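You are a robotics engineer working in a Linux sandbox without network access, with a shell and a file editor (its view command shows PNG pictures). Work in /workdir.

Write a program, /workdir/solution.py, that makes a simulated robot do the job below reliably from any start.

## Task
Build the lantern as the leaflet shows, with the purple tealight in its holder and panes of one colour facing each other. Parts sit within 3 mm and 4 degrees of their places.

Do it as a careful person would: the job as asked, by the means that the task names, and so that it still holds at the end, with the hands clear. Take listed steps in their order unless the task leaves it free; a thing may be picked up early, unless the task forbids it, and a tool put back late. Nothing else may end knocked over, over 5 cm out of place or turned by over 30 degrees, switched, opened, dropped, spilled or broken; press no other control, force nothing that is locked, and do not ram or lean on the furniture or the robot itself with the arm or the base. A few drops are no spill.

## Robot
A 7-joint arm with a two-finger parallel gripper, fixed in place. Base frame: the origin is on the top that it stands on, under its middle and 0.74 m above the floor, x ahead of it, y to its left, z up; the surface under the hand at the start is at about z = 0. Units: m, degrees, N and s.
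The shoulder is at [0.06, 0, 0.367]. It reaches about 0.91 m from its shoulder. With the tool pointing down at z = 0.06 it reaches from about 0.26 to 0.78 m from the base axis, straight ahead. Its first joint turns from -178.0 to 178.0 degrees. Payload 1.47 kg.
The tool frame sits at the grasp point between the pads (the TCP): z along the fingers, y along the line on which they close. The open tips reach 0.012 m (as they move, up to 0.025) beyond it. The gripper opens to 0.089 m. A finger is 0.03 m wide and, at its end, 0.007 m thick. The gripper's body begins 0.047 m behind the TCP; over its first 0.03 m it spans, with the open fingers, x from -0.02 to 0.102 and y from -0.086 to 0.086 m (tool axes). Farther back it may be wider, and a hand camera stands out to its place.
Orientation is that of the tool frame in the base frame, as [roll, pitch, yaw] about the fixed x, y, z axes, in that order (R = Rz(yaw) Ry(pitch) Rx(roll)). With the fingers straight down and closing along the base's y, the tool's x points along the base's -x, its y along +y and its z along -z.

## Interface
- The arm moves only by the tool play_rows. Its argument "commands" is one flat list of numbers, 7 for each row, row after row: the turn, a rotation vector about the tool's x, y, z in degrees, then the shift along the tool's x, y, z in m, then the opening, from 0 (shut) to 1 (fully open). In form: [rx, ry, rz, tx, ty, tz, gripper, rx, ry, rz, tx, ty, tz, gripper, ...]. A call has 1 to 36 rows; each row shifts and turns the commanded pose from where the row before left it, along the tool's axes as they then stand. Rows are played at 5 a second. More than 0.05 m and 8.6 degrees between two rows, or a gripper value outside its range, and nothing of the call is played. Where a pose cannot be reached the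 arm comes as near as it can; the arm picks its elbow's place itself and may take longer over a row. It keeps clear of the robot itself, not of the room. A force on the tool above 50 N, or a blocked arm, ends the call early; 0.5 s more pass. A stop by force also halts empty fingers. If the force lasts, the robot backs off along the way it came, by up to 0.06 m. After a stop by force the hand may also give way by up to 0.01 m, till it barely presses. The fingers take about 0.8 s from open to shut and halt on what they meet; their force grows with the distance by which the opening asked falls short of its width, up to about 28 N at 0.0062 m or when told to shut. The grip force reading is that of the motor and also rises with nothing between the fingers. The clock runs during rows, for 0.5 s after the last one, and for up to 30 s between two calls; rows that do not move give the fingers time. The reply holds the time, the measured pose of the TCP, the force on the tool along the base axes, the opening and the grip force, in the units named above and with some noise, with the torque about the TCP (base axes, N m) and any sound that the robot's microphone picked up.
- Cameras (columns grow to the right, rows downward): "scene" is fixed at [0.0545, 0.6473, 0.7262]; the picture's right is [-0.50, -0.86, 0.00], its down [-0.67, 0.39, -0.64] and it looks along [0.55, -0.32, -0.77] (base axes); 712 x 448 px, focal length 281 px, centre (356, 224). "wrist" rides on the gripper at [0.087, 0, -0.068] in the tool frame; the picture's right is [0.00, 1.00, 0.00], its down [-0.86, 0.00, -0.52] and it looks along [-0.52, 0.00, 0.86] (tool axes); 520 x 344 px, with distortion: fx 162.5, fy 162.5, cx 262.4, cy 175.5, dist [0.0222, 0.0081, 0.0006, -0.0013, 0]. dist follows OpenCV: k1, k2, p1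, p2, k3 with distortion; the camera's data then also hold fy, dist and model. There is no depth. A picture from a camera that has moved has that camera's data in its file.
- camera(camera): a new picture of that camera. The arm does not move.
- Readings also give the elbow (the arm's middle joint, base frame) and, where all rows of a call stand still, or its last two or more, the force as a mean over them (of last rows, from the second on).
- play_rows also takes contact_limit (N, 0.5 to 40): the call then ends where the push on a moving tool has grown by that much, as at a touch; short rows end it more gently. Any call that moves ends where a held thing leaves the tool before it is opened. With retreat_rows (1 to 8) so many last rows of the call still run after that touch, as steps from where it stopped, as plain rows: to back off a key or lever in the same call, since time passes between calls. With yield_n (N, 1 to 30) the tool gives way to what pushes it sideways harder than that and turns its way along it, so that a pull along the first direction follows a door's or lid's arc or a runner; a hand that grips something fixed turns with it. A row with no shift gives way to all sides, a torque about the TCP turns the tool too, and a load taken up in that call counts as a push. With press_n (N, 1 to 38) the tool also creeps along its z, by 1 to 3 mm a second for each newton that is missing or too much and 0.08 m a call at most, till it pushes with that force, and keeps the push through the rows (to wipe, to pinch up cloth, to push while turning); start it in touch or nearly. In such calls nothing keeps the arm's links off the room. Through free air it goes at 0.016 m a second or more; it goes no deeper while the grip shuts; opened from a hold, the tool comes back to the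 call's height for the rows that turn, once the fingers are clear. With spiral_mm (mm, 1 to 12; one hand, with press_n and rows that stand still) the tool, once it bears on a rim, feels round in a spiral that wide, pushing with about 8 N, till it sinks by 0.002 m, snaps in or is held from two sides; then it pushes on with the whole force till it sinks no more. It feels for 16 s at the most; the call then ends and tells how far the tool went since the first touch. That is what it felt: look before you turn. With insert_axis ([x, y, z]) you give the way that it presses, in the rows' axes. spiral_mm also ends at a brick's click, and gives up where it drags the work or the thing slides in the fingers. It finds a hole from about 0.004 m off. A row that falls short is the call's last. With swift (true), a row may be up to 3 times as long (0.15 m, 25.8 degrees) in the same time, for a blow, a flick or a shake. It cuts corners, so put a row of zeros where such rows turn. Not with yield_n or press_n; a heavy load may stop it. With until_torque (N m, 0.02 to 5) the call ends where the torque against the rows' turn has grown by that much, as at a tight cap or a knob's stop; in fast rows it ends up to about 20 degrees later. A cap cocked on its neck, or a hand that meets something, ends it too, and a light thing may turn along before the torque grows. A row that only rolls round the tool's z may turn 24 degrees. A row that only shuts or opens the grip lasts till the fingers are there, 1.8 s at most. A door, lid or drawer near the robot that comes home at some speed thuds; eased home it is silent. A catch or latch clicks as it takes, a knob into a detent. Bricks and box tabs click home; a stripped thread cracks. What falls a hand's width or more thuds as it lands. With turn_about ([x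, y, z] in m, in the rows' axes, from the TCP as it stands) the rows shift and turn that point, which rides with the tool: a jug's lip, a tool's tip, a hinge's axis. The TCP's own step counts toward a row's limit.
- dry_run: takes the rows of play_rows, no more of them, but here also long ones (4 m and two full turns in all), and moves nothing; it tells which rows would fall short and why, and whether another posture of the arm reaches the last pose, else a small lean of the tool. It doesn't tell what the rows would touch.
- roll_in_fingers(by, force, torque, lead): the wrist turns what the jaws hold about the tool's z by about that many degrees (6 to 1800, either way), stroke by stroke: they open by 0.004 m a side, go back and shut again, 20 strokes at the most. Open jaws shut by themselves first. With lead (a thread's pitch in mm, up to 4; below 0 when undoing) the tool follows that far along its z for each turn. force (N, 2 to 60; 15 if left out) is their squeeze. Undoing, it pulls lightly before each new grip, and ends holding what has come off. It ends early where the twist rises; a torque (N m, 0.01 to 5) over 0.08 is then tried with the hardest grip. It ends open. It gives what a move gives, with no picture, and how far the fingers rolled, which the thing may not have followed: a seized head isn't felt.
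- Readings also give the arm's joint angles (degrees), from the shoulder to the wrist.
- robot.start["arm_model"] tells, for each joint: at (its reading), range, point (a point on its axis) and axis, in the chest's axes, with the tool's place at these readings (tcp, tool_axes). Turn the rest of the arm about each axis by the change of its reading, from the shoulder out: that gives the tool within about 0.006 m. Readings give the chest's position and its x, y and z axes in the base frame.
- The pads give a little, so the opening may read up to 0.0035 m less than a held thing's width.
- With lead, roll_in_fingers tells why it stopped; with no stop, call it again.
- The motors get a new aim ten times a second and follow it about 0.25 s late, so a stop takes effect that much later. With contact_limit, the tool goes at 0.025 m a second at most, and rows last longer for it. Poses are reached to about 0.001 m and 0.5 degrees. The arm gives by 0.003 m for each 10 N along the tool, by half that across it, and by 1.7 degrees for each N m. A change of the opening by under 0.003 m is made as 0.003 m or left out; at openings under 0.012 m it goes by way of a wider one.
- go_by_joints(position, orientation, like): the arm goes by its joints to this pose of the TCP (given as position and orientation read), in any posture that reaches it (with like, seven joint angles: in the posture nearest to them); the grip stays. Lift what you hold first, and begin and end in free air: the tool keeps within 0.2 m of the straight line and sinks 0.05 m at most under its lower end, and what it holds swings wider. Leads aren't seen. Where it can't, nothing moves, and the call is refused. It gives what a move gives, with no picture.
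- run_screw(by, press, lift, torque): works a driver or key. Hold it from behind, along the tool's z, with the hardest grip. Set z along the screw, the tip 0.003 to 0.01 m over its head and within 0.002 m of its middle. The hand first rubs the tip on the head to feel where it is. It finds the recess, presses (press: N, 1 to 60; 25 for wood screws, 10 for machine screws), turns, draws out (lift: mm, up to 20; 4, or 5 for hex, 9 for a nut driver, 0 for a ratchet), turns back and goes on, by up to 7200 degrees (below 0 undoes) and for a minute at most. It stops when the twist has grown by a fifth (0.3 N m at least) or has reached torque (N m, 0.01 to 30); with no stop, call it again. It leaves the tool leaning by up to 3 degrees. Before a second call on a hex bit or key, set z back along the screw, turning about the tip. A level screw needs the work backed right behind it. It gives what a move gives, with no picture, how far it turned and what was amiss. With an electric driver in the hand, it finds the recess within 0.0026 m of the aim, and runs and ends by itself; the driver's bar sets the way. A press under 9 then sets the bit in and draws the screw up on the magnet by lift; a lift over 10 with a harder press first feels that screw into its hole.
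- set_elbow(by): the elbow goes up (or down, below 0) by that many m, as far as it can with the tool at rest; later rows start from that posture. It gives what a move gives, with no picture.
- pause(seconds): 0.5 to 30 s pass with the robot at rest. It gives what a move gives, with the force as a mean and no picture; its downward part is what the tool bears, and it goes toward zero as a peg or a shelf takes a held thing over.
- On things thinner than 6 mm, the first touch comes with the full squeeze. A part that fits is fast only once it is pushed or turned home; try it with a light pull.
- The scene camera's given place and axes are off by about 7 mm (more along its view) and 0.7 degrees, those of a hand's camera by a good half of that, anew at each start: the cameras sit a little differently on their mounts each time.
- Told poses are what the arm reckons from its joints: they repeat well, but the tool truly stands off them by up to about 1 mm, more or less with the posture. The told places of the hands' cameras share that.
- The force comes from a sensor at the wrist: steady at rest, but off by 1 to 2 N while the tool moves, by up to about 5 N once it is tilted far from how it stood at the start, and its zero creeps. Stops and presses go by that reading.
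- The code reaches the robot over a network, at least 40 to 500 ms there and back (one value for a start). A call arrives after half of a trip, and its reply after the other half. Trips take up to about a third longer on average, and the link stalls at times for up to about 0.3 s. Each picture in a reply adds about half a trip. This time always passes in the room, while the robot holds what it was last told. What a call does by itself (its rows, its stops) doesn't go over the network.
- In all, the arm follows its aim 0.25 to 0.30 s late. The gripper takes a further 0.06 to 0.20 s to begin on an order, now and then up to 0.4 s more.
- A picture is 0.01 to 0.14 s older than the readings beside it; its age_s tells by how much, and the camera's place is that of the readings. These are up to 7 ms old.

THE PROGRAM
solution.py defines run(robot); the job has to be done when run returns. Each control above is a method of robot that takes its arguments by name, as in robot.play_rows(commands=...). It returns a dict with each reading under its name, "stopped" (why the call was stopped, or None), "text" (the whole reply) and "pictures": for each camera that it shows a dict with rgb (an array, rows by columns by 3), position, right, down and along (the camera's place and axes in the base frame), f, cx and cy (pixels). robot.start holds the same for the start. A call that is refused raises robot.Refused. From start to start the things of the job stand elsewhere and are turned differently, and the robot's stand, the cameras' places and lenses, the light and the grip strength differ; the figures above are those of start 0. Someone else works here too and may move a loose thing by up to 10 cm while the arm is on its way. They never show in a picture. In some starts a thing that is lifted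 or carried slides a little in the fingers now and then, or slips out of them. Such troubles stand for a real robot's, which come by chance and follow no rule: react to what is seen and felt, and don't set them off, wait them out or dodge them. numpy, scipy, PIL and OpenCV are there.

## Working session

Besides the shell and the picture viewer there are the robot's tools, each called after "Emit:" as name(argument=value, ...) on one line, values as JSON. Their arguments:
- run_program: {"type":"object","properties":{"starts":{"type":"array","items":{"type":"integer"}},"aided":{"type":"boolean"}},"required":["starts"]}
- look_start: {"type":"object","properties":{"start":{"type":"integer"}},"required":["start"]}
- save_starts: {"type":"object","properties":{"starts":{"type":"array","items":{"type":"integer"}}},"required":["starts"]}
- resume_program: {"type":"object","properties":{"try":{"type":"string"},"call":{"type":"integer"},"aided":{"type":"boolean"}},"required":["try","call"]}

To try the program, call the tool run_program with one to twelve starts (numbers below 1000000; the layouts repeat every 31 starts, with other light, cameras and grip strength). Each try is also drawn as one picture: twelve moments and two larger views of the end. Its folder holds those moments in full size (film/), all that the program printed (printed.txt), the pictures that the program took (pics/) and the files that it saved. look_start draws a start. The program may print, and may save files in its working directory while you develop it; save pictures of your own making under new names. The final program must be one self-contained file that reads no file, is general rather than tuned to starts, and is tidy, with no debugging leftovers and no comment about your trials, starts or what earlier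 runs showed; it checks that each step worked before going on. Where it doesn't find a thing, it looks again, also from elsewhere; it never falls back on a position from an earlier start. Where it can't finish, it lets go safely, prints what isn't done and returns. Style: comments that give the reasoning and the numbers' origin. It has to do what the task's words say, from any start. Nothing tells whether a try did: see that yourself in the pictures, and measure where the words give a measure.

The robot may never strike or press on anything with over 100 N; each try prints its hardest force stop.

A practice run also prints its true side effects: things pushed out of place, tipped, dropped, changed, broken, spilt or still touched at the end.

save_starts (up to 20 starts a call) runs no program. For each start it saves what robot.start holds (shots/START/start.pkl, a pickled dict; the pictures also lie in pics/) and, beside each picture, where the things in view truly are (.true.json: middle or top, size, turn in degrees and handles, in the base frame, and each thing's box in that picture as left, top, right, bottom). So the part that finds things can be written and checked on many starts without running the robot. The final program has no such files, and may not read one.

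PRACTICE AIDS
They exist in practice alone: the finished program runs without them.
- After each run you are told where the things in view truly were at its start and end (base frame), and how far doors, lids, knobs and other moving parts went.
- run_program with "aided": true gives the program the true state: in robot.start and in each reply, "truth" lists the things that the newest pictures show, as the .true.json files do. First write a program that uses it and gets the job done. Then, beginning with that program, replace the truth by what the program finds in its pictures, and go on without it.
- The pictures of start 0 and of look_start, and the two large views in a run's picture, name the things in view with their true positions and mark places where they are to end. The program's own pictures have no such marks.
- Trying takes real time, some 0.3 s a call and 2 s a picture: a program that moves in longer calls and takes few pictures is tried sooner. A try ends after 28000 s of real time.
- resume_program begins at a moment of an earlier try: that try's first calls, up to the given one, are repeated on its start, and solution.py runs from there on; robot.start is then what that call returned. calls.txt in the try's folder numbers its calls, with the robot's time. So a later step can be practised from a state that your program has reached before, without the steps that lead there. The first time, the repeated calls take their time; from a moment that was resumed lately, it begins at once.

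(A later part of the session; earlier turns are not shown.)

```bash
cd /workdir; cat src/30_view.py src/40_parts.py
```

```text
# --------------------------------------------------------------------------
# Pictures, and fitting a part's edges to them
# --------------------------------------------------------------------------

def camera_pose(picture):
    T = shift(*picture["position"])
    axes = np.column_stack([picture["right"], picture["down"], picture["along"]])
    T[:3, :3] = Rotation.from_matrix(axes).as_matrix()
    return T


class View:
    """A picture, where it was taken from, and the boxes of the hand that stood in it."""

    def __init__(self, picture, tool, gap, mount_error):
        self.rgb = picture["rgb"].astype(np.float32)
        self.told = camera_pose(picture)
        self.tool = tool
        self.hand = tool @ hand_boxes(gap)[:-1]
        self.mount_error = mount_error      # shared by all views of one camera
        self.focal = np.array([picture["f"], picture.get("fy", picture["f"])])
        self.centre = np.array([picture["cx"], picture["cy"]])
        self.distortion = np.array(picture.get("dist", np.zeros(5)), float)

    @property
    def pose(self):
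        return self.told @ nudge(self.mount_error)

    @property
    def eye(self):
        return self.pose[:3, 3]

    @property
    def pinhole(self):
        return np.vstack([np.c_[np.diag(self.focal), self.centre], (0, 0, 1)])

    def unhidden(self, boxes):
        """A picture without distortion that is 0 on the hand and on the boxes, and else 1."""
        rows, columns = self.rgb.shape[:2]
        pixels = lattice(np.arange(0.5, columns, 2), np.arange(0.5, rows, 2), 1.0)
        far = apply(self.pose, 2 * pixels @ inverse(self.pinhole).T)
        shown = ~hidden(self.eye, far, [*self.hand, *boxes]).reshape(-1, (rows + 1) // 2).T
        return cv2.resize(shown.astype(np.float32), (columns, rows))

    def moved(self, tool):
        """The same camera with the hand at another pose, to tell what it would see from there."""
        other, step = copy.copy(self), tool @ inverse(self.tool)
        other.tool, other.told, other.hand = tool, step @ self.told, step @ self.hand
        return other

    def project(self, points):
        T = self.pose
        local = (np.asarray(points) - T[:3, 3]) @ T[:3, :3]
        depth = np.maximum(local[..., 2], 1e-3)
        x, y = local[..., 0] / depth, local[..., 1] / depth
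        k1, k2, p1, p2, k3 = self.distortion
        r = np.minimum(x * x + y * y, 6.0)      # beyond the corners the lens model folds back
        radial = 1 + r * (k1 + r * (k2 + r * k3))
        bent = np.stack([x * radial + 2 * p1 * x * y + p2 * (r + 2 * x * x),
                         y * radial + 2 * p2 * x * y + p1 * (r + 2 * y * y)], -1)
        return bent * self.focal + self.centre

    def colours(self, points):
        pixels = self.project(points)
        return np.stack([ndimage.map_coordinates(self.rgb[..., c], [pixels[..., 1], pixels[..., 0]],
                                                 order=1) for c in range(3)], -1)

    def sees(self, points, boxes=()):
        """Which points are in the picture and behind neither the hand nor the boxes."""
        pixels = self.project(points)
        inside = ((pixels > 4) & (pixels < np.array(self.rgb.shape[1::-1]) - 5)).all(1)
        inside &= (points - self.eye) @ self.pose[:3, 2] > 0.01
        return inside & ~hidden(self.eye, points, [*self.hand, *boxes])


def box_edges(body, eye, spacing, keep=0.9):
    """Points on the edges of a box that show from `eye`: rows of [point, tangent, outward].

    `outward` points off the box along its outline, and is zero on a crease between two faces.
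    """
    local = apply(inverse(body), eye)
    half = np.linalg.norm(body[:3, :3], axis=0)
    axes = body[:3, :3] / half
    rows = []
    for along in range(3):
        i, j = (along + 1) % 3, (along + 2) % 3
        count = max(2, int(2 * keep * half[along] / spacing))
        spots = np.linspace(-1, 1, count + 1) * min(keep, 1 - MM / half[along])
        for si, sj in itertools.product((-1, 1), repeat=2):
            front_i, front_j = si * local[i] > 1, sj * local[j] > 1
            if not (front_i or front_j):
                continue
            points = np.zeros((count + 1, 3))
            points[:, along], points[:, i], points[:, j] = spots, si, sj
            outward = sj * axes[:, j] * (not front_j) + si * axes[:, i] * (not front_i)
            rows.append(np.c_[apply(body, points), np.tile([*axes[:, along], *outward], (count + 1, 1))])
    return np.vstack(rows)


def ring_edges(radius, z, eye=None, side=0, count=36, outward=1.0):
    """Points on a circle, all of it or its half toward (side 1) or away from (side -1) `eye`."""
    angle = np.linspace(0, 2 * np.pi, count, endpoint=False)
    radial = np.c_[np.cos(angle), np.sin(angle), 0 * angle]
    rows = np.c_[radius * radial + (0, 0, z), np.cross((0, 0, 1), radial), outward * radial]
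    return rows[side * (radial @ eye - radius) > 0.02] if side else rows


def find_edges(view, T, rows, tone, reach):
    """Looks across each model edge, `reach` pixels either way, for the edge in the picture.

    Returns the pixels found, the directions looked along, and a weight (0 where none is).
    `tone` is a mix of red, green and blue that is higher on the part than beside it.
    """
    world = apply(T, rows[:, :3])
    pixels = view.project(world)
    along, outward = (view.project(world + 1e-4 * rows[:, k:k + 3] @ T[:3, :3].T) - pixels
                      for k in (3, 6))
    normal = along[:, ::-1] * (1, -1) / (np.linalg.norm(along, axis=1, keepdims=True) + 1e-12)
    normal *= np.where((normal * outward).sum(1) < 0, -1, 1)[:, None]
    offsets = np.arange(-reach - 0.75, reach + 0.8, 0.25)
    grid = (pixels[:, None] + offsets[:, None] * normal[:, None]).astype(np.float32)
    profile = cv2.remap(view.rgb, grid[..., 0], grid[..., 1], cv2.INTER_CUBIC)
    drop, offsets = profile[:, :-4] - profile[:, 4:], offsets[2:-2]
    strength = np.linalg.norm(drop, axis=2)
    if tone is not None:
        outline = rows[:, 6:].any(1)
        strength[outline] = drop[outline] @ np.array(tone) / np.linalg.norm(tone)
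    before, middle, after = strength[:, :-2], strength[:, 1:-1], strength[:, 2:]
    # Grain gives steps of about 3 grey levels a pixel; a real edge has 5 or more.
    peaks = np.where((middle >= before) & (middle > after) & (middle > 5), middle, 0)
    best = np.argmax(np.sqrt(peaks) * np.exp(-0.5 * (offsets[1:-1] / reach) ** 2), 1)
    a, b, c, peak = (v[np.arange(len(rows)), best] for v in (before, middle, after, peaks))
    offset = offsets[1:-1][best] + 0.125 * np.clip((a - c) / np.minimum(a - 2 * b + c, -1e-6), -1, 1)
    return pixels + offset[:, None] * normal, normal, np.minimum(peak / 15, 1)


def solve_robustly(residuals, x, spread, scale):
    """A few Gauss-Newton steps with Cauchy weights, and a pull toward x = 0 by `spread`."""
    for _ in range(3):
        errors, weights = residuals(x)
        J = np.column_stack([(residuals(x + d)[0] - errors) * 100 for d in np.diag(spread) / 100])
        weights = weights / (1 + (errors / scale) ** 2)
        H = J.T @ (J * weights[:, None]) + np.eye(len(x))
        x = x - spread * np.linalg.solve(H, J.T @ (weights * errors) + x / spread)
    return x


def shown_edges(kind, T, view, screens):
    """The points on a part's edges that a view shows."""
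    rows = kind.edges(apply(inverse(T), view.eye))
    return rows[view.sees(apply(T, rows[:, :3]), screens)]


# How many pixels to look for an edge, round by round. A pixel is 1.2 mm in a close look.
TIGHT, NARROW, WIDE = (3, 2, 1.5), (5, 3, 2, 1.5), (10, 6, 4, 3, 2, 1.5, 1.5)


def fit(kind, guess, views, spread, screens=(), reaches=NARROW, pivot=None, mount_spread=None):
    """Fits a part's pose to its edges in the views; returns it and the share of edges found.

    `spread` tells how far the guess may be off along and about the axes of `pivot` (m and
    degrees; the part's middle if left out); `screens` are boxes that may hide it. With
    `mount_spread`, the error of the camera's told place is fitted too, and kept.
    """
    spread = np.r_[spread, mount_spread] if mount_spread else np.array(spread, float)
    pivot = guess @ shift(z=kind.middle) if pivot is None else pivot
    mount_error, on_pivot = views[0].mount_error, inverse(pivot) @ guess
    x = np.r_[np.zeros(6), mount_error][:len(spread)]

    def placed(x):
        if mount_spread:
            mount_error[:] = x[6:]
        return pivot @ nudge(x) @ on_pivot

    def residuals(x):
        T = placed(x)
        errors = [((view.project(apply(T, points)) - pixels) * normal).sum(1)
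                  for view, points, pixels, normal, _ in found]
        return np.concatenate(errors), np.concatenate([f[4] for f in found])

    for reach in reaches:
        T, found = placed(x), []
        for view in views:
            rows = shown_edges(kind, T, view, screens)
            if len(rows):
                found.append((view, rows[:, :3], *find_edges(view, T, rows, kind.tone, reach)))
        if sum(len(f[1]) for f in found) < 12:
            return guess, 0.0
        x = solve_robustly(residuals, x, spread, reach / 4)
    errors, weights = residuals(x)
    return placed(x), float(np.mean((np.abs(errors) < 0.7) & (weights > 0)))


# --------------------------------------------------------------------------
# The kit. Sizes were measured in close-ups; each part's origin is the middle of its underside.
# --------------------------------------------------------------------------

DARK = (-1.0, -1.0, -1.0)
CORNER = 0.046          # the posts stand this far from the lantern's middle, both ways
QUARTERS = (0, 90, 180, 270)
ALL_ROUND = range(0, 360, 15)
SLIGHT = (0, 10, -10, 20, -20, 30, -30)
STEEP = (*SLIGHT, 40, 50, 60)       # the other way, the camera meets the table at 35 degrees

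# The tool's pose in a part's frame, what the jaws close on, their gap going in, and a cost.
Grip = namedtuple("Grip", "pose width opening cost")


def grips(places, width, pitches, spare=0.010, cost=0.0):
    """Grips with the jaws along y of each place, and the fingers' lowest corner level with it.

    The more the hand is pitched, the nearer that corner comes to the place, so that the pads
    cover the part as far down as they do with an upright hand.
    """
    found = []
    for place, pitch in itertools.product(places, pitches):
        corner = np.copysign(FINGER_WIDTH / 2, pitch)
        aside = corner * max(0.0, 1 - abs(pitch) / 45) ** 2
        pose = place @ shift(x=-aside) @ hand_down(0, pitch) @ shift(corner, 0, -fingertip(width))
        found.append(Grip(pose, width, min(FULL_GAP, width + 2 * spare), cost + abs(pitch) / 10))
    return found


def turned(angles, pose=np.eye(4)):
    return [turn(z=angle) @ pose for angle in angles]


def outline_edges(body, eye, spacing):
    rows = box_edges(body, eye, spacing)
    return rows[rows[:, 6:].any(1)]


class Kind:
    """What is known of one sort of thing.

    boxes     its outline, for finding it and for keeping clear of it
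    material  its colour; `tone` is a mix of red, green and blue that is higher on it than round it
    tilts     the angles about its x at which it may lie; `yaws` and `levels` give the rest
    spread    how far a pose found by colour may be off, along and about its own axes
    alike     the turns about its z that leave it the same; `flip` does so end over end
    footing   the piece of rack that holds it while it stands, with its foot at the height `racked`
    play      how far it may sit off its place in the lantern, along and about its own axes
    entry     how far it goes into its seat from the first touch
    slack     how far short of its seat it may stop and yet be in, since it can slide in the fingers
    push      the force in N at which lowering it ends
    lift      how far it is raised before it is carried off
    drops     the heights over its seat from which it may be let go
    stands    the tilts at which it may be set down to be gripped anew
    """
    lift, drops, stands = 0.035, (0.0,), (0,)
    count, tone, footing, flip, alike, push = 1, None, None, None, (0,), 4
    tilts, yaws, levels = (0,), (0,), (0, 0.01, 0.022)
    spread = (0.006, 0.006, 0.006, 10, 10, 6)
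    racked, play = None, (0.0005, 0.0005, 0.0002, 0.3, 0.3, 0.3)

    @property
    def middle(self):
        return self.height / 2

    def tilted(self, x=0.0, y=0.0):
        """A turn about its middle."""
        return shift(z=self.middle) @ turn(x, y) @ shift(z=-self.middle)

    def resting(self, tilt, yaw=0.0):
        """Its pose with its middle over the origin and its lowest corner at z = 0."""
        T = turn(z=yaw) @ self.tilted(tilt)
        return shift(z=-corners(T @ np.array(self.boxes))[:, 2].min()) @ T


class Leaflet(Kind):
    """A card that faces its own -y and leans back on a stand."""
    name, height, material, tone = "leaflet", 0.265, "paper", (1.0, 0, 0)
    boxes = [shift(y=-0.07) @ turn(x=-28) @ box((-0.21, 0.21), (0, 0.006), (0, 0.3))]
    footing = box((-0.21, 0.21), (-0.06, 0.125), (0, 0.012))
    yaws, levels, spread = range(-130, -49, 4), (0,), (0.02, 0.02, 0.0005, 0.1, 0.1, 6)

    def edges(self, eye):
        return outline_edges(self.boxes[0], eye, 0.015)


class Board(Kind):
    name, count, height, material, tone = "board", 2, 0.009, "pine", (1.0, 0, -1.0)
    boxes = [box((-0.11, 0.11), (-0.13, 0.13), (0, 0.009))]
    yaws, levels, spread = range(0, 180, 5), (0,), (0.02, 0.02, 0.0002, 0.05, 0.05, 5)

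    def edges(self, eye):
        return outline_edges(self.boxes[0], eye, 0.012)


class Base(Kind):
    name, height, material, tone = "base", 0.026, "slate", DARK
    boxes = [box((-0.063, 0.063), (-0.063, 0.063), (0.004, 0.026))]     # it stands on 4 mm feet
    yaws, levels, spread = range(0, 90, 6), (0.004,), (0.01, 0.01, 0.0002, 0.05, 0.05, 5)

    def edges(self, eye):
        return box_edges(self.boxes[0], eye, 0.006)


class Lantern(Base):
    """The room that the whole lantern takes, to aim the camera at."""
    name, height = "lantern", 0.14
    boxes = [box((-0.063, 0.063), (-0.063, 0.063), (0, 0.14))]


class Disc(Kind):
    """A round part. Upside down, it is stood on its rim first, and turned on from there."""
    alike, tilts, stands, yaws = ALL_ROUND, (0, 90), (0, 90), range(0, 180, 20)

    def __init__(self, diameter, tips):
        self.boxes = disc(diameter / 2, (0, self.height))
        upside_down = shift(z=self.height - 0.003) @ turn(x=180)
        self.grips = (grips(turned(ALL_ROUND, shift(z=tips)), diameter, STEEP)
                      + grips(turned(ALL_ROUND, upside_down), diameter, STEEP))


class Holder(Disc):
    name, height, material, tone = "holder", 0.014, "brass", (0.35, 0.35, -1.0)
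    entry, slack = 0.004, 0.012     # too shallow a seat to be told by touch

    def edges(self, eye):
        rim = ring_edges(0.023, self.height, count=48)
        far_rim = rim[rim[:, 6:] @ eye < 0.023]
        return np.vstack([far_rim, ring_edges(0.023, 0, eye, 1, count=48),
                          ring_edges(0.0195, 0.006, eye, -1, outward=0)])


class Tealight(Disc):
    name, height, material, tone = "tealight", 0.015, "purple", (0.3, -1.0, 0.7)
    entry, slack = 0.008, 0.0055

    def edges(self, eye):
        return ring_edges(0.0185, self.height)


class Post(Kind):
    """Its grooves face its own -x and -y."""
    name, count, height, material, tone = "post", 4, 0.13, "walnut", DARK
    entry, slack, push = 0.016, 0.008, 9    # it takes some force to slide down the socket's chamfer
    boxes = [box((-0.008, 0.008), (-0.008, 0.008), (0, 0.13))]
    footing = box((-0.016, 0.016), (-0.016, 0.016), (-0.01, 0.015))
    racked, play = 0.011, (0.0001, 0.0001, 0.0001, 1, 1, 0.3)
    flip, stands = shift(z=0.13) @ turn(*180 * unit(45)), (0, 90)
    tilts, yaws = (0, 30, 60, 90), range(0, 360, 8)
    lying = turned((0, 180), shift(z=-0.006))
    grips = (grips(turned(QUARTERS, shift(z=0.1)), 0.016, SLIGHT)
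             + grips([side @ way for side, way in itertools.product(
                 turned(QUARTERS, shift(z=0.105) @ turn(y=90)), lying)], 0.016, STEEP, cost=2))

    def edges(self, eye):
        return outline_edges(self.boxes[0], eye, 0.003)


class Pane(Kind):
    """Taken by its faces, or by its long edges where it has fallen flat."""
    count, height, alike = 2, 0.105, (0, 180)
    entry, slack = 0.114, 0.024
    drops = 0.0, 0.035, 0.05, 0.065     # held by its edges, it has to slide the last of its way
    boxes = [box((-0.042, 0.042), (-0.0015, 0.0015), (0, 0.105))]
    footing = box((-0.047, 0.047), (-0.009, 0.009), (-0.01, 0.018))
    racked = 0.009
    flip, stands = shift(z=0.105) @ turn(y=180), (90,)
    tilts, yaws = (0, 30, 60, 90), range(0, 360, 8)
    lying = turned((90, 270), shift(z=-0.0015))
    grips = (grips(turned(alike, shift(z=0.08)), 0.003, SLIGHT)
             + grips([face @ way for face, way in itertools.product(
                 turned(alike, shift(z=0.088) @ turn(x=90)), lying)], 0.084, (*SLIGHT, 40), cost=9))

    def __init__(self, colour, tone):
        self.name, self.material, self.tone = colour + " pane", colour, tone

    def edges(self, eye):
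        return outline_edges(self.boxes[0], eye, 0.004)


class Frame(Kind):
    """Wider than the jaws, so it is taken by a wall, with one finger in its round hole."""
    name, height, material, tone = "top frame", 0.011, "walnut", DARK
    entry, slack, push = 0.009, 0.005, 8
    lift = 0.022        # it may lie partly under the pedestal's plate
    slab = box((-0.062, 0.062), (-0.062, 0.062), (0, 0.011))
    boxes = turned(QUARTERS, box((-0.062, 0.062), (0.028, 0.062), (0, 0.011)))
    alike, yaws, levels = QUARTERS, range(0, 90, 6), (0, 0.012, 0.024, 0.135)
    grips = grips([wall @ way for wall, way in itertools.product(
        turned(QUARTERS, shift(0, 0.043, 0.002)), turned((0, 180)))], 0.038, SLIGHT, spare=0.005)

    def edges(self, eye):
        return np.vstack([box_edges(self.slab, eye, 0.006), ring_edges(0.028, 0.011, outward=0)])


class Cap(Kind):
    name, height, material = "cap", 0.045, "copper"
    entry, slack, push = 0.007, 0.005, 8        # this push also presses the frame home
    boxes = disc(0.038, (0, 0.024)) + disc(0.009, (0.024, 0.045))
    alike, levels = ALL_ROUND, (0, 0.01, 0.022, 0.137)
    grips = grips(turned(ALL_ROUND, shift(z=0.029)), 0.02, STEEP)

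    def edges(self, eye):
        rim, side = ring_edges(0.038, 0.0085), unit(bearing(eye) + 90)
        knob = [(*(0.01 * way + (0, 0, z)), 0, 0, 1, *way)
                for way in (side, -side) for z in np.linspace(0.031, 0.04, 4)]
        return np.vstack([rim[rim[:, 6:] @ unit(bearing(eye)) > -0.8],      # the knob hides the rest
                          knob, ring_edges(0.0085, 0.0445, eye, -1, count=20)])


LEAFLET, BOARD, BASE, LANTERN = Leaflet(), Board(), Base(), Lantern()
# The fingertips stay 1 mm above the rim of the recess that each disc goes into.
HOLDER, TEALIGHT = Holder(0.046, tips=0.005), Tealight(0.038, tips=0.008)
POST, FRAME, CAP = Post(), Frame(), Cap()
ORANGE, GREEN = Pane("orange", (0.4, 0.0, -1.0)), Pane("green", (-1.0, 0.2, 0.0))


class Part:
    """One thing, where it was last seen, and its place in the lantern once it has been given one."""

    def __init__(self, kind, pose, place=None):
        self.kind, self.pose, self.place = kind, pose, place

    @property
    def boxes(self):
        return list(self.pose @ np.array(self.kind.boxes))

    @property
    def footing(self):
        standing = self.kind.footing is not None and lean(self.pose) < 6
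        return [self.pose @ self.kind.footing] if standing else []

    @property
    def middle(self):
        return apply(self.pose, (0, 0, self.kind.middle))

    @property
    def poses(self):
        """Its pose, and the one end over end if that leaves it the same."""
        return [self.pose] if self.kind.flip is None else [self.pose, self.pose @ self.kind.flip]

    def level(self):
        """Lays it exactly on the table or a board, if it is seen to lie there within 2.5 mm."""
        axis = np.argmax(np.abs(self.pose[2, :3]))
        tilt = np.degrees(np.cross(self.pose[:3, axis] * np.sign(self.pose[2, axis]), (0, 0, 1)))
        flat = shift(*self.middle) @ turn(*tilt) @ shift(*-self.middle)
        seen = corners(self.boxes)
        for height in (0, BOARD.height):
            step = shift(z=height - apply(flat, seen)[:, 2].min()) @ flat
            if np.abs(apply(step, seen) - seen).max() < 0.0025 and seen[:, 2].max() < 0.06:
                self.pose = step @ self.pose
                return
        self.pose = shift(z=max(0.0, -seen[:, 2].min() - MM)) @ self.pose


def leaflet_places():
    """Every part's place in the base's frame, in the leaflet's order."""
    sockets = turned(QUARTERS, shift(CORNER, CORNER, 0.010))
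    sides = turned(QUARTERS, shift(0, CORNER, 0.026))
    steps = {HOLDER: [shift(z=0.022)], TEALIGHT: [shift(z=0.028)], POST: sockets, ORANGE: sides[::2],
             GREEN: sides[1::2], FRAME: [shift(z=0.131)], CAP: [shift(z=0.1355)]}
    return [Part(kind, pose) for kind, poses in steps.items() for pose in poses]


def carried(kind, grip):
    """A held part's boxes in the tool's frame."""
    return inverse(grip.pose) @ np.array(kind.boxes)


def opaque(parts):
    """The boxes that hide what is behind them; panes are seen through."""
    return [b for part in parts if not isinstance(part.kind, (Pane, Board)) for b in part.boxes]


def face_grooves(pose, views, others):
    """Turns a post's pose by quarters so that its -x and -y are the faces with the dark stripe.

    Also returns how clear that is: the stripe's depth on the less clear pair of faces.
    """
    along = np.linspace(0.03, 0.115, 12)
    stripes = np.zeros((4, 2))
    for view, (face, angle) in itertools.product(views, enumerate(QUARTERS)):
        T = pose @ turn(z=angle)
        eye = apply(inverse(T), view.eye)
        square_on = eye[0] / np.hypot(*eye[:2])
        middle, left, right = (apply(T, lattice(0.008, y, along)) for y in (0, -0.005, 0.005))
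        seen = view.sees(middle, others)
        if square_on > 0.4 and seen.any():
            middle, left, right = (view.colours(p[seen]).sum(1) for p in (middle, left, right))
            darker = np.median(1 - middle / np.minimum(left, right).clip(1))
            stripes[face] += np.array([darker, 1]) * seen.sum() * square_on ** 2
    # One of two opposite faces has a groove; it reads 30 to 60 % darker, a plain face 0 %.
    grooved = (stripes[:, 0] - 0.12 * stripes[:, 1]) / (stripes[:, 1] + 2)
    score = [grooved[(k + 2) % 4] + grooved[(k + 3) % 4] - grooved[k] - grooved[(k + 1) % 4]
             for k in range(4)]
    return pose @ turn(z=90 * np.argmax(score)), np.abs(grooved[:2] - grooved[2:]).min()
```

```bash
cd /workdir; cat src/50_find.py src/60_cell.py
```

```text
# --------------------------------------------------------------------------
# Finding things by their colours
# --------------------------------------------------------------------------

TABLE_SIZE = 0.80, 1.20     # measured in the scene pictures


def tints(view):
    """log(red / green), log(blue / green) and log(green): light and shade change only the last."""
    red, green, blue = np.log(cv2.GaussianBlur(view.rgb, (0, 0), 0.7) + 6).transpose(2, 0, 1)
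    return np.dstack([red - green, blue - green, green])


def tints_at(view, points):
    return tints(view)[tuple(view.project(points).round().astype(int).T[::-1])]


def table_tint(samples):
    """The table's pale green is the least red of the bright colours under the hand."""
    bright = samples[samples[:, 2] > np.median(samples[:, 2])]
    return np.median(bright[bright[:, 0] <= np.percentile(bright[:, 0], 30)], 0)


def find_table(views, hand):
    """The table top's pose: x points away from the robot and y along the table."""
    cell, count = 0.01, 280
    ticks = (np.arange(count) - count / 2) * cell
    points = np.stack(np.meshgrid(ticks, ticks, [0.0]), -1).reshape(-1, 3)
    votes = np.zeros(len(points), np.float32)
    for view in views:
        seen = view.sees(points, PEDESTAL)
        samples = tints_at(view, points[seen])
        near = np.linalg.norm(points[seen, :2] - hand[:2, 3], axis=1) < 0.35
        off = np.abs(samples - table_tint(samples[near]))
        # Other colours count little against it, since things stand on the table too.
        votes[seen] += np.where((off < (0.05, 0.06, 0.7)).all(1), 1, -0.15)
    fits = []
    for angle in np.arange(-135, 45):
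        M = cv2.getRotationMatrix2D((count / 2, count / 2), float(angle), 1)
        turned = cv2.warpAffine(votes.reshape(count, count), M, (count, count))
        covered = cv2.blur(turned, tuple(round(side / cell) for side in TABLE_SIZE))
        _, score, _, middle = cv2.minMaxLoc(covered)
        fits.append((score, angle, *ticks[list(middle)] - cell / 2))
    _, angle, x, y = max(fits)
    return turn(z=angle) @ shift(x, y) @ turn(z=180 * (x < 0))


# The middle and the spread of each material's tints, less the table's in the same picture.
MATERIALS = {"table": ((0.00, 0.00, -0.1), (0.02, 0.02, 0.4)),
             "wall": ((0.10, -0.01, -0.9), (0.035, 0.035, 0.5)),
             "pine": ((0.21, -0.22, -0.15), (0.05, 0.05, 0.3)),
             "red": ((0.95, 0.00, -1.0), (0.15, 0.06, 0.4)),
             "paper": ((0.08, 0.00, 0.15), (0.03, 0.03, 0.25)),
             "slate": ((0.05, 0.07, -0.5), (0.02, 0.02, 0.3)),
             "brass": ((0.30, -0.85, -0.4), (0.11, 0.22, 0.5)),
             "purple": ((0.30, 0.36, -0.25), (0.08, 0.1, 0.3)),
             "walnut": ((0.36, -0.22, -0.95), (0.06, 0.08, 0.35)),
             "copper": ((0.54, -0.25, -0.9), (0.08, 0.08, 0.5)),
             "orange": ((0.43, -0.50, -0.55), (0.1, 0.13, 0.3)),
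             "green": ((-0.12, -0.38, -0.55), (0.15, 0.09, 0.35))}
CELL = 0.004


def material_shares(view, table):
    """For each material, a picture of how likely each pixel is to show it."""
    points = apply(table, lattice(np.arange(-0.39, 0.4, 0.02), np.arange(-0.59, 0.6, 0.02), 0.0))
    tint = tints(view) - table_tint(tints_at(view, points[view.sees(points, PEDESTAL)]))
    odds = np.array([np.exp(-0.5 * (((tint - middle) / spread) ** 2).sum(2))
                     for middle, spread in MATERIALS.values()], np.float32)
    return dict(zip(MATERIALS, odds / (odds.sum(0) + 0.003)))


def template(kind):
    """Points in a part, weighted up, and points in a shell round it, weighted down."""
    ends = corners(kind.boxes)
    margin = 0.012 if np.ptp(ends[:, 0]) > 0.2 else 0.006
    room = 2 * margin * np.array([1, 1, len(kind.levels) > 1])      # none above, if its level is known
    low, high = ends.min(0) - room, ends.max(0) + room
    points = np.random.default_rng(0).uniform(low, high, (5000, 3))
    gap = outside(points, kind.boxes)
    inner, outer = points[gap < -MM][:60], points[(gap > margin) & (gap < 2 * margin)][:80]
    weights = np.r_[np.full(len(inner), 1 / len(inner)), np.full(len(outer), -1 / len(outer))]
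    return np.vstack([inner, outer]), weights


def pane_step(pane, views, screens):
    """How much of a pane's tint lies just under its top edge and not just over it: 0 to about 1.

    In the lantern the posts hide a pane's sides, and other panes show through it.
    """
    tint, jumps = np.array(MATERIALS[pane.kind.material][0][:2]), []
    for view in views:
        eye = apply(inverse(pane.pose), view.eye) - (0, 0, pane.kind.height)
        square_on = abs(eye[1]) / np.linalg.norm(eye[1:])
        if square_on > 0.25:
            off = 0.003 + 0.002 / square_on     # clear of the edge's thickness and of the blur
            under, above = (apply(pane.pose, lattice(np.linspace(-0.032, 0.032, 17), 0.0, z))
                            for z in (pane.kind.height - off, pane.kind.height + off))
            seen = view.sees(under, screens) & view.sees(above, screens)
            jumps += list((tints_at(view, under[seen]) - tints_at(view, above[seen]))[:, :2] @ tint)
    return np.median(jumps) / (tint @ tint) if jumps else 0.0


class Volume:
    """The space over the table: for each cell, the share of views that show a material there."""

    def __init__(self, views, table, materials, screens):
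        self.views, self.screens = views, screens
        self.corner = table @ shift(-TABLE_SIZE[0] / 2, -TABLE_SIZE[1] / 2)
        size = [round(side / CELL) for side in (*TABLE_SIZE, 0.28)]
        sums = np.zeros((*size[::-1], len(materials) + 1), np.float32)
        for view in views:
            shares, shown = material_shares(view, table), view.unhidden(screens)
            picture = np.dstack([shares[material] for material in materials] + [shown])
            picture = cv2.undistort(picture, view.pinhole, view.distortion) * shown[..., None]
            for level, layer in enumerate(sums):
                plane = inverse(view.pose) @ self.corner @ shift(z=level * CELL)
                M = view.pinhole @ plane[:3, [0, 1, 3]] * (CELL, CELL, 1)
                layer += cv2.warpPerspective(picture, M, size[:2],
                                             flags=cv2.INTER_LINEAR | cv2.WARP_INVERSE_MAP)
        # The extra view in the divisor makes a cell count for less where few views see it.
        self.shares = {m: sums[..., i] / (sums[..., -1] + 1) for i, m in enumerate(materials)}

    def candidates(self, kind, tilt):
        """Parts at this tilt with much of their colour inside and little round them, best first."""
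        points, weights = template(kind)
        rows, columns = self.shares[kind.material].shape[1:]
        pad = 70        # cells; more than the leaflet's half diagonal
        padded = np.pad(self.shares[kind.material], pad, mode="edge")
        stances = [shift(z=level) @ kind.resting(tilt, yaw)
                   for yaw, level in itertools.product(kind.yaws, kind.levels)]
        scores = np.zeros((len(stances), rows, columns), np.float32)
        for stance, score in zip(stances, scores):
            cells = np.round(apply(stance, points) / CELL).astype(int) + pad
            for weight, (x, y, z) in zip(weights, cells):
                cv2.scaleAdd(padded[z, y:y + rows, x:x + columns], weight, score, score)
        best = scores.max(0)
        apart = max(7, int(np.ptp(corners(kind.boxes), axis=0)[:2].min() / CELL))
        peaks = np.argwhere((best == ndimage.maximum_filter(best, apart)) & (best > 0.05))
        for y, x in sorted(map(tuple, peaks), key=lambda peak: -best[peak]):
            stance = stances[scores[:, y, x].argmax()]
            yield best[y, x], Part(kind, self.corner @ shift(x * CELL, y * CELL) @ stance)

    def sharpen(self, part, screens):
        """Fits a candidate to its edges and returns the share found.

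        Colour tells least about the height, and about which side of a board is the longer one.
        """
        kind, fits = part.kind, []
        reaches = (20, 12, 8, 5, 3) if kind in (LEAFLET, BOARD) else NARROW
        for z, angle in itertools.product((0, -0.011, 0.011) if len(kind.levels) > 1 else (0,),
                                          (0, 90) if kind is BOARD else (0,)):
            guess = Part(kind, shift(z=z) @ part.pose @ turn(z=angle))
            if corners(guess.boxes)[:, 2].min() > -0.006:
                hiding = screens + (guess.footing if kind is not LEAFLET else [])
                fits.append(fit(kind, guess.pose, self.views, kind.spread, hiding, reaches))
        part.pose, share = max(fits, key=by_share)
        return share

    def find(self, kind, count, known=(), doubted=()):
        """Up to `count` parts of a kind that don't run into the known ones or each other.

        `doubted` are parts that a closer look has not borne out.
        """
        points, weights = template(kind)

        def free(part, others):
            # The base and the holder have hollows for other parts to sit in.
            taken = [b for other in others if other.kind not in (BASE, HOLDER) for b in other.boxes]
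            core = apply(part.pose, points[weights > 0])
            return not taken or np.mean(outside(core, taken) < 0.003) < 0.35

        def odds(part):
            # A thing can lean or lie in many more ways than stand, so one fits more often by chance.
            tilt = min(lean(part.pose), 180 - lean(part.pose))
            doubts = sum(np.linalg.norm(part.middle - other.middle) < 0.015
                         for other in doubted if other.kind is kind)
            return np.interp(tilt, (20, 30, 70, 85), (1, 0.5, 0.5, 0.75)) * 0.6 ** doubts

        rated, found = [], []
        for tilt in kind.tilts if count else ():
            rough = (pair for pair in self.candidates(kind, tilt) if free(pair[1], known))
            for score, part in itertools.islice(rough, count + 3):
                rating = score * self.sharpen(part, [*self.screens, *opaque(known)])
                part.rating = rating  # DEV
                if rating > 0.035:      # parts in plain view rate 0.12 or more
                    rated.append((-rating * odds(part), part))
        for _, part in sorted(rated, key=by_cost):
            if len(found) < count and free(part, [*known, *found]):
                found.append(part)
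        return found

    def free_spots(self):
        """Points of the table top with 70 mm of bare table all round."""
        bare = np.pad(self.shares["table"][0] > 0.4, 1)
        rows, columns = np.nonzero(ndimage.distance_transform_edt(bare)[1::12, 1::12] * CELL > 0.07)
        return apply(self.corner, np.c_[columns, rows, 0 * rows] * 12 * CELL)


# --------------------------------------------------------------------------
# Moving and looking among the things on the table
# --------------------------------------------------------------------------

TABLE = box((-2, 2), (-2, 2), (-0.1, 0))
# In the table's frame: the wall behind it, a shelf 0.72 m up, and the racks at both its ends.
ROOM = np.array([box((0.38, 0.6), (-0.8, 0.8), (0, 1)), box((0.05, 0.6), (-0.8, 0.8), (0.71, 1)),
                 box((-0.6, 0.6), (0.62, 0.8), (0, 1)), box((-0.6, 0.6), (-0.8, -0.62), (0, 1))])
# Room for things that have not been found: as tall as the leaflet at first, then as a full tray.
TALL, LOW = (box((-2, 2), (-2, 2), (-0.1, z)) for z in (0.28, 0.07))
FINGERS = [0, 1, 3, 4]      # the fingers' ends among the hand's boxes
HOVER = 0.045               # this far over a grip, the fingertips are 15 mm clear of any part


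def hover(T, height=HOVER):
    """The tool's pose drawn upward, square to the jaws so that they pass the part's sides."""
    up = (0, 0, 1) - T[2, 1] * T[:3, 1]
    return shift(*height * up / np.linalg.norm(up)) @ T


class Cell:
    """The robot, and what it knows of the things round it."""

    def __init__(self, robot):
        self.robot, self.arm = robot, Arm(robot)
        self.kinematics = self.arm.kinematics
        self.mount_error = np.zeros(6)
        pictures = robot.start["pictures"]
        self.first_view = View(pictures["wrist"], self.arm.pose, FULL_GAP, self.mount_error)
        scene = View(pictures["scene"], self.arm.pose, FULL_GAP, np.zeros(6))
        self.table = find_table([scene, self.first_view], self.arm.pose)
        self.clutter, self.racks = TALL, []
        self.fixed, self.loose, self.built = [], [], []     # the first built part is the base
        self.held = self.grip = None

    def parts(self, *but):
        return [part for part in self.fixed + self.loose + self.built if part not in but]

    def obstacles(self, *but):
        return np.array([*PEDESTAL, TABLE, *self.table @ ROOM, *self.racks,
                         *(b for part in self.parts(*but) for b in part.boxes)])

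    def screens(self, *but):
        """The boxes that may hide a part."""
        in_hand = list(self.arm.pose @ carried(self.held.kind, self.grip)) if self.held else []
        return [*PEDESTAL, *self.racks, *opaque(self.parts(*but)), *in_hand]

    def outline(self):
        """The boxes that ride with the tool."""
        in_hand = carried(self.held.kind, self.grip) if self.held else []
        return np.array([*hand_boxes(self.arm.gap), *in_hand])

    def elbow_room(self, joints, obstacles):
        """Whether the forearm is clear of all but the pedestal, which the robot minds itself."""
        return (joints is not None
                and clearance(self.kinematics.forearm(joints), obstacles[len(PEDESTAL):]) > 0.01)

    def strain(self, T, grip, obstacles):
        """How awkward it is to grip or let go at a pose; infinite where hand or arm can't."""
        hand = hand_boxes(grip.opening)
        hands = np.array([T @ hand_boxes(grip.width), T @ hand, hover(T, 0.02) @ hand, hover(T) @ hand])
        fingers = clearance(hands[:, FINGERS], obstacles)
        if fingers < -0.0002:
            return np.inf
        body = clearance(np.delete(hands[1:], FINGERS, 1), obstacles)
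        if body < 0.004:
            return np.inf
        joints = self.kinematics.solve(T)
        if not self.elbow_room(joints, obstacles) or self.kinematics.solve(hover(T), joints) is None:
            return np.inf
        # About one point each: 5 mm less room for a finger, 10 mm for the body, a wrist rolled
        # by 130 degrees, and an elbow 10 degrees nearer to straight or 4 degrees to its stop.
        return (max(0.0, 0.01 - fingers) * 200 + (0.03 - body) * 100 + (joints[6] / 130) ** 2
                + max(0.0, 70 - joints[3]) / 10 + max(0.0, joints[3] - 174) / 4)

    def eased(self, T, height):
        """T raised to a height, and drawn into the easy middle of the arm's reach."""
        outward = (T[:3, 3] - self.kinematics.shoulder) * (1, 1, 0)
        radius = np.linalg.norm(outward)
        ease = outward * (np.clip(radius, 0.32, 0.58) / radius - 1)
        return shift(*ease[:2], max(0.0, height - T[2, 3])) @ T

    def climbs(self, T, height):
        """Ways from T up to a height: straight, toward easier reach, or first out from under something."""
        top = self.eased(T, height)
        rise = shift(z=(top - T)[2, 3])
        yield [T, rise @ T]
        for share in (0.0, 0.4, 0.7):
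            yield [T, between(T, rise @ T, share), top]
        for length, angle in itertools.product((0.04, 0.08), range(0, 360, 45)):
            aside = shift(*length * unit(angle)) @ T
            yield [T, aside, rise @ aside]

    def find_way(self, start, goal, outline, obstacles):
        """The lowest clear way to the goal: up in lines, across by the joints, down in lines."""
        kinematics = self.kinematics

        def climb(T, height):
            # A tight end is allowed, as long as the way does not make it tighter.
            margin = min(0.012, clearance(T @ outline, obstacles) - 0.002)
            for way in self.climbs(T, height):
                poses = [P for A, B in zip(way, way[1:]) for P in steps(A, B, 0.012)]
                if (all(clearance(P @ outline, obstacles) > margin for P in poses)
                        and all(self.elbow_room(kinematics.solve(P), obstacles) for P in poses[::-5])):
                    return way
            return None

        def clear(joints):
            boxes = kinematics.forward(joints)[0] @ outline
            return (clearance(boxes, [*obstacles, self.clutter]) > 0.02
                    and self.elbow_room(joints, obstacles))

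        for height in np.arange(0.12, 0.41, 0.035):
            up = climb(start, height)
            down = up and climb(goal, height)
            if down:
                ends = kinematics.solve(up[-1]), kinematics.solve(down[-1])
                if all(map(clear, np.linspace(*ends, int(np.ptp(ends, axis=0).max() / 1.5) + 2))):
                    return up[1:], ends, down[::-1]
        return None

    def travel(self, goal, **guard):
        """Goes to the goal, the last stretch under the guard; False if there is no clear way."""
        way = self.find_way(self.arm.aim, goal, self.outline(), self.obstacles())
        if way is None:
            return False
        up, joints, down = way
        self.move(*up)
        # The robot goes the faster the longer the hop, so a load is carried in short ones.
        self.check(self.arm.swing(down[0], *joints, hop_size=12 if self.held else 45))
        self.move(*down[1:], **guard)
        return True

    def move(self, *poses, **guard):
        for T in poses:
            if not np.allclose(T, self.arm.aim):
                self.check(self.arm.line(T, **guard))

    def check(self, stopped):
        if stopped:
            raise Trouble(f"the arm stopped on its way ({stopped})")

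    def picture(self):
        picture = self.robot.camera(camera="wrist")["pictures"]["wrist"]
        return View(picture, self.arm.pose, self.arm.gap, self.mount_error)

    def picture_from(self, T):
        """A picture past the open fingers, or None if there is no clear way to that pose."""
        if not self.travel(T):
            return None
        if self.arm.opening < 1:
            self.arm.grip(FULL_GAP)
        return self.picture()

    def look_at(self, part, side):
        """Takes a picture of a part from about `side` degrees round from straight beyond it.

        Near 45 degrees from above, a round part's outline tells the most about its lean.
        """
        azimuth = self.kinematics.azimuth(part.middle)
        camera = (inverse(self.first_view.tool) @ self.first_view.told)[:3, 3]
        obstacles, options = [*self.obstacles(), self.clutter], []
        screens = self.screens(part) if part.kind is not LANTERN else opaque(self.fixed + self.loose)
        for far, slant, aside, twist, outward in itertools.product(
                (0.17, 0.21, 0.26, 0.32), (45, 30), (0, 25, -25), (0, 45, -45), (0, 25)):
            toward = unit(azimuth + side + aside)
            eye = part.middle + far * (np.sin(np.radians(slant)) * toward
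                                       + (0, 0, np.cos(np.radians(slant))))
            T = turn(*-outward * unit(azimuth + 90)) @ hand_down(azimuth + side + aside + twist)
            T[:3, 3] = eye - T[:3, :3] @ camera
            if clearance(T @ hand_boxes(FULL_GAP), obstacles) > 0.022:
                points = apply(part.pose, part.kind.edges(apply(inverse(part.pose), eye))[::3, :3])
                unseen = 1 - self.first_view.moved(T).sees(points, screens).mean()
                cost = 12 * far - slant / 20 + abs(aside) / 30 + abs(twist) / 90 + outward / 30
                options.append((cost + 6 * unseen, T))
        reachable = (T for _, T in sorted(options, key=by_cost) if self.kinematics.solve(T) is not None)
        return next(filter(None, map(self.picture_from, itertools.islice(reachable, 12))), None)

    def look_round(self, part, sides):
        if wrap(bearing(self.arm.aim[:3, 0]) - self.kinematics.azimuth(self.arm.aim[:3, 3])) > 0:
            sides = sides[::-1]         # begin on the side that the camera is on
        views = [view for view in (self.look_at(part, side) for side in sides) if view]
        if not views:
            raise Trouble(f"there is no room to look at the {part.kind.name}")
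        return views

    def look_over_table(self, stagger):
        """Pictures of the whole table top, from an outer and an inner ring above it."""
        ahead, views = bearing(self.table[:3, 0]), []
        outer = [(angle, 0.56, 0, 3) for angle in (-15, 17, 49, 81)]
        inner = [(angle, 0.38, 155, 8) for angle in (75, 45, 15, -15)]
        for angle, farthest, twist, pitch in outer + inner:
            azimuth = ahead + angle + stagger
            for radius in np.arange(farthest, 0.3, -0.03):
                place = self.kinematics.shoulder * (1, 1, 0) + radius * unit(azimuth) + (0, 0, 0.35)
                T = shift(*place) @ hand_down(azimuth + twist, pitch)
                if clearance(T @ hand_boxes(FULL_GAP), self.table @ ROOM) > 0.025:
                    view = self.picture_from(T)
                    if view:
                        views.append(view)
                        break
        if len(views) < 4:
            raise Trouble("there is no room to look over the table")
        return views
```

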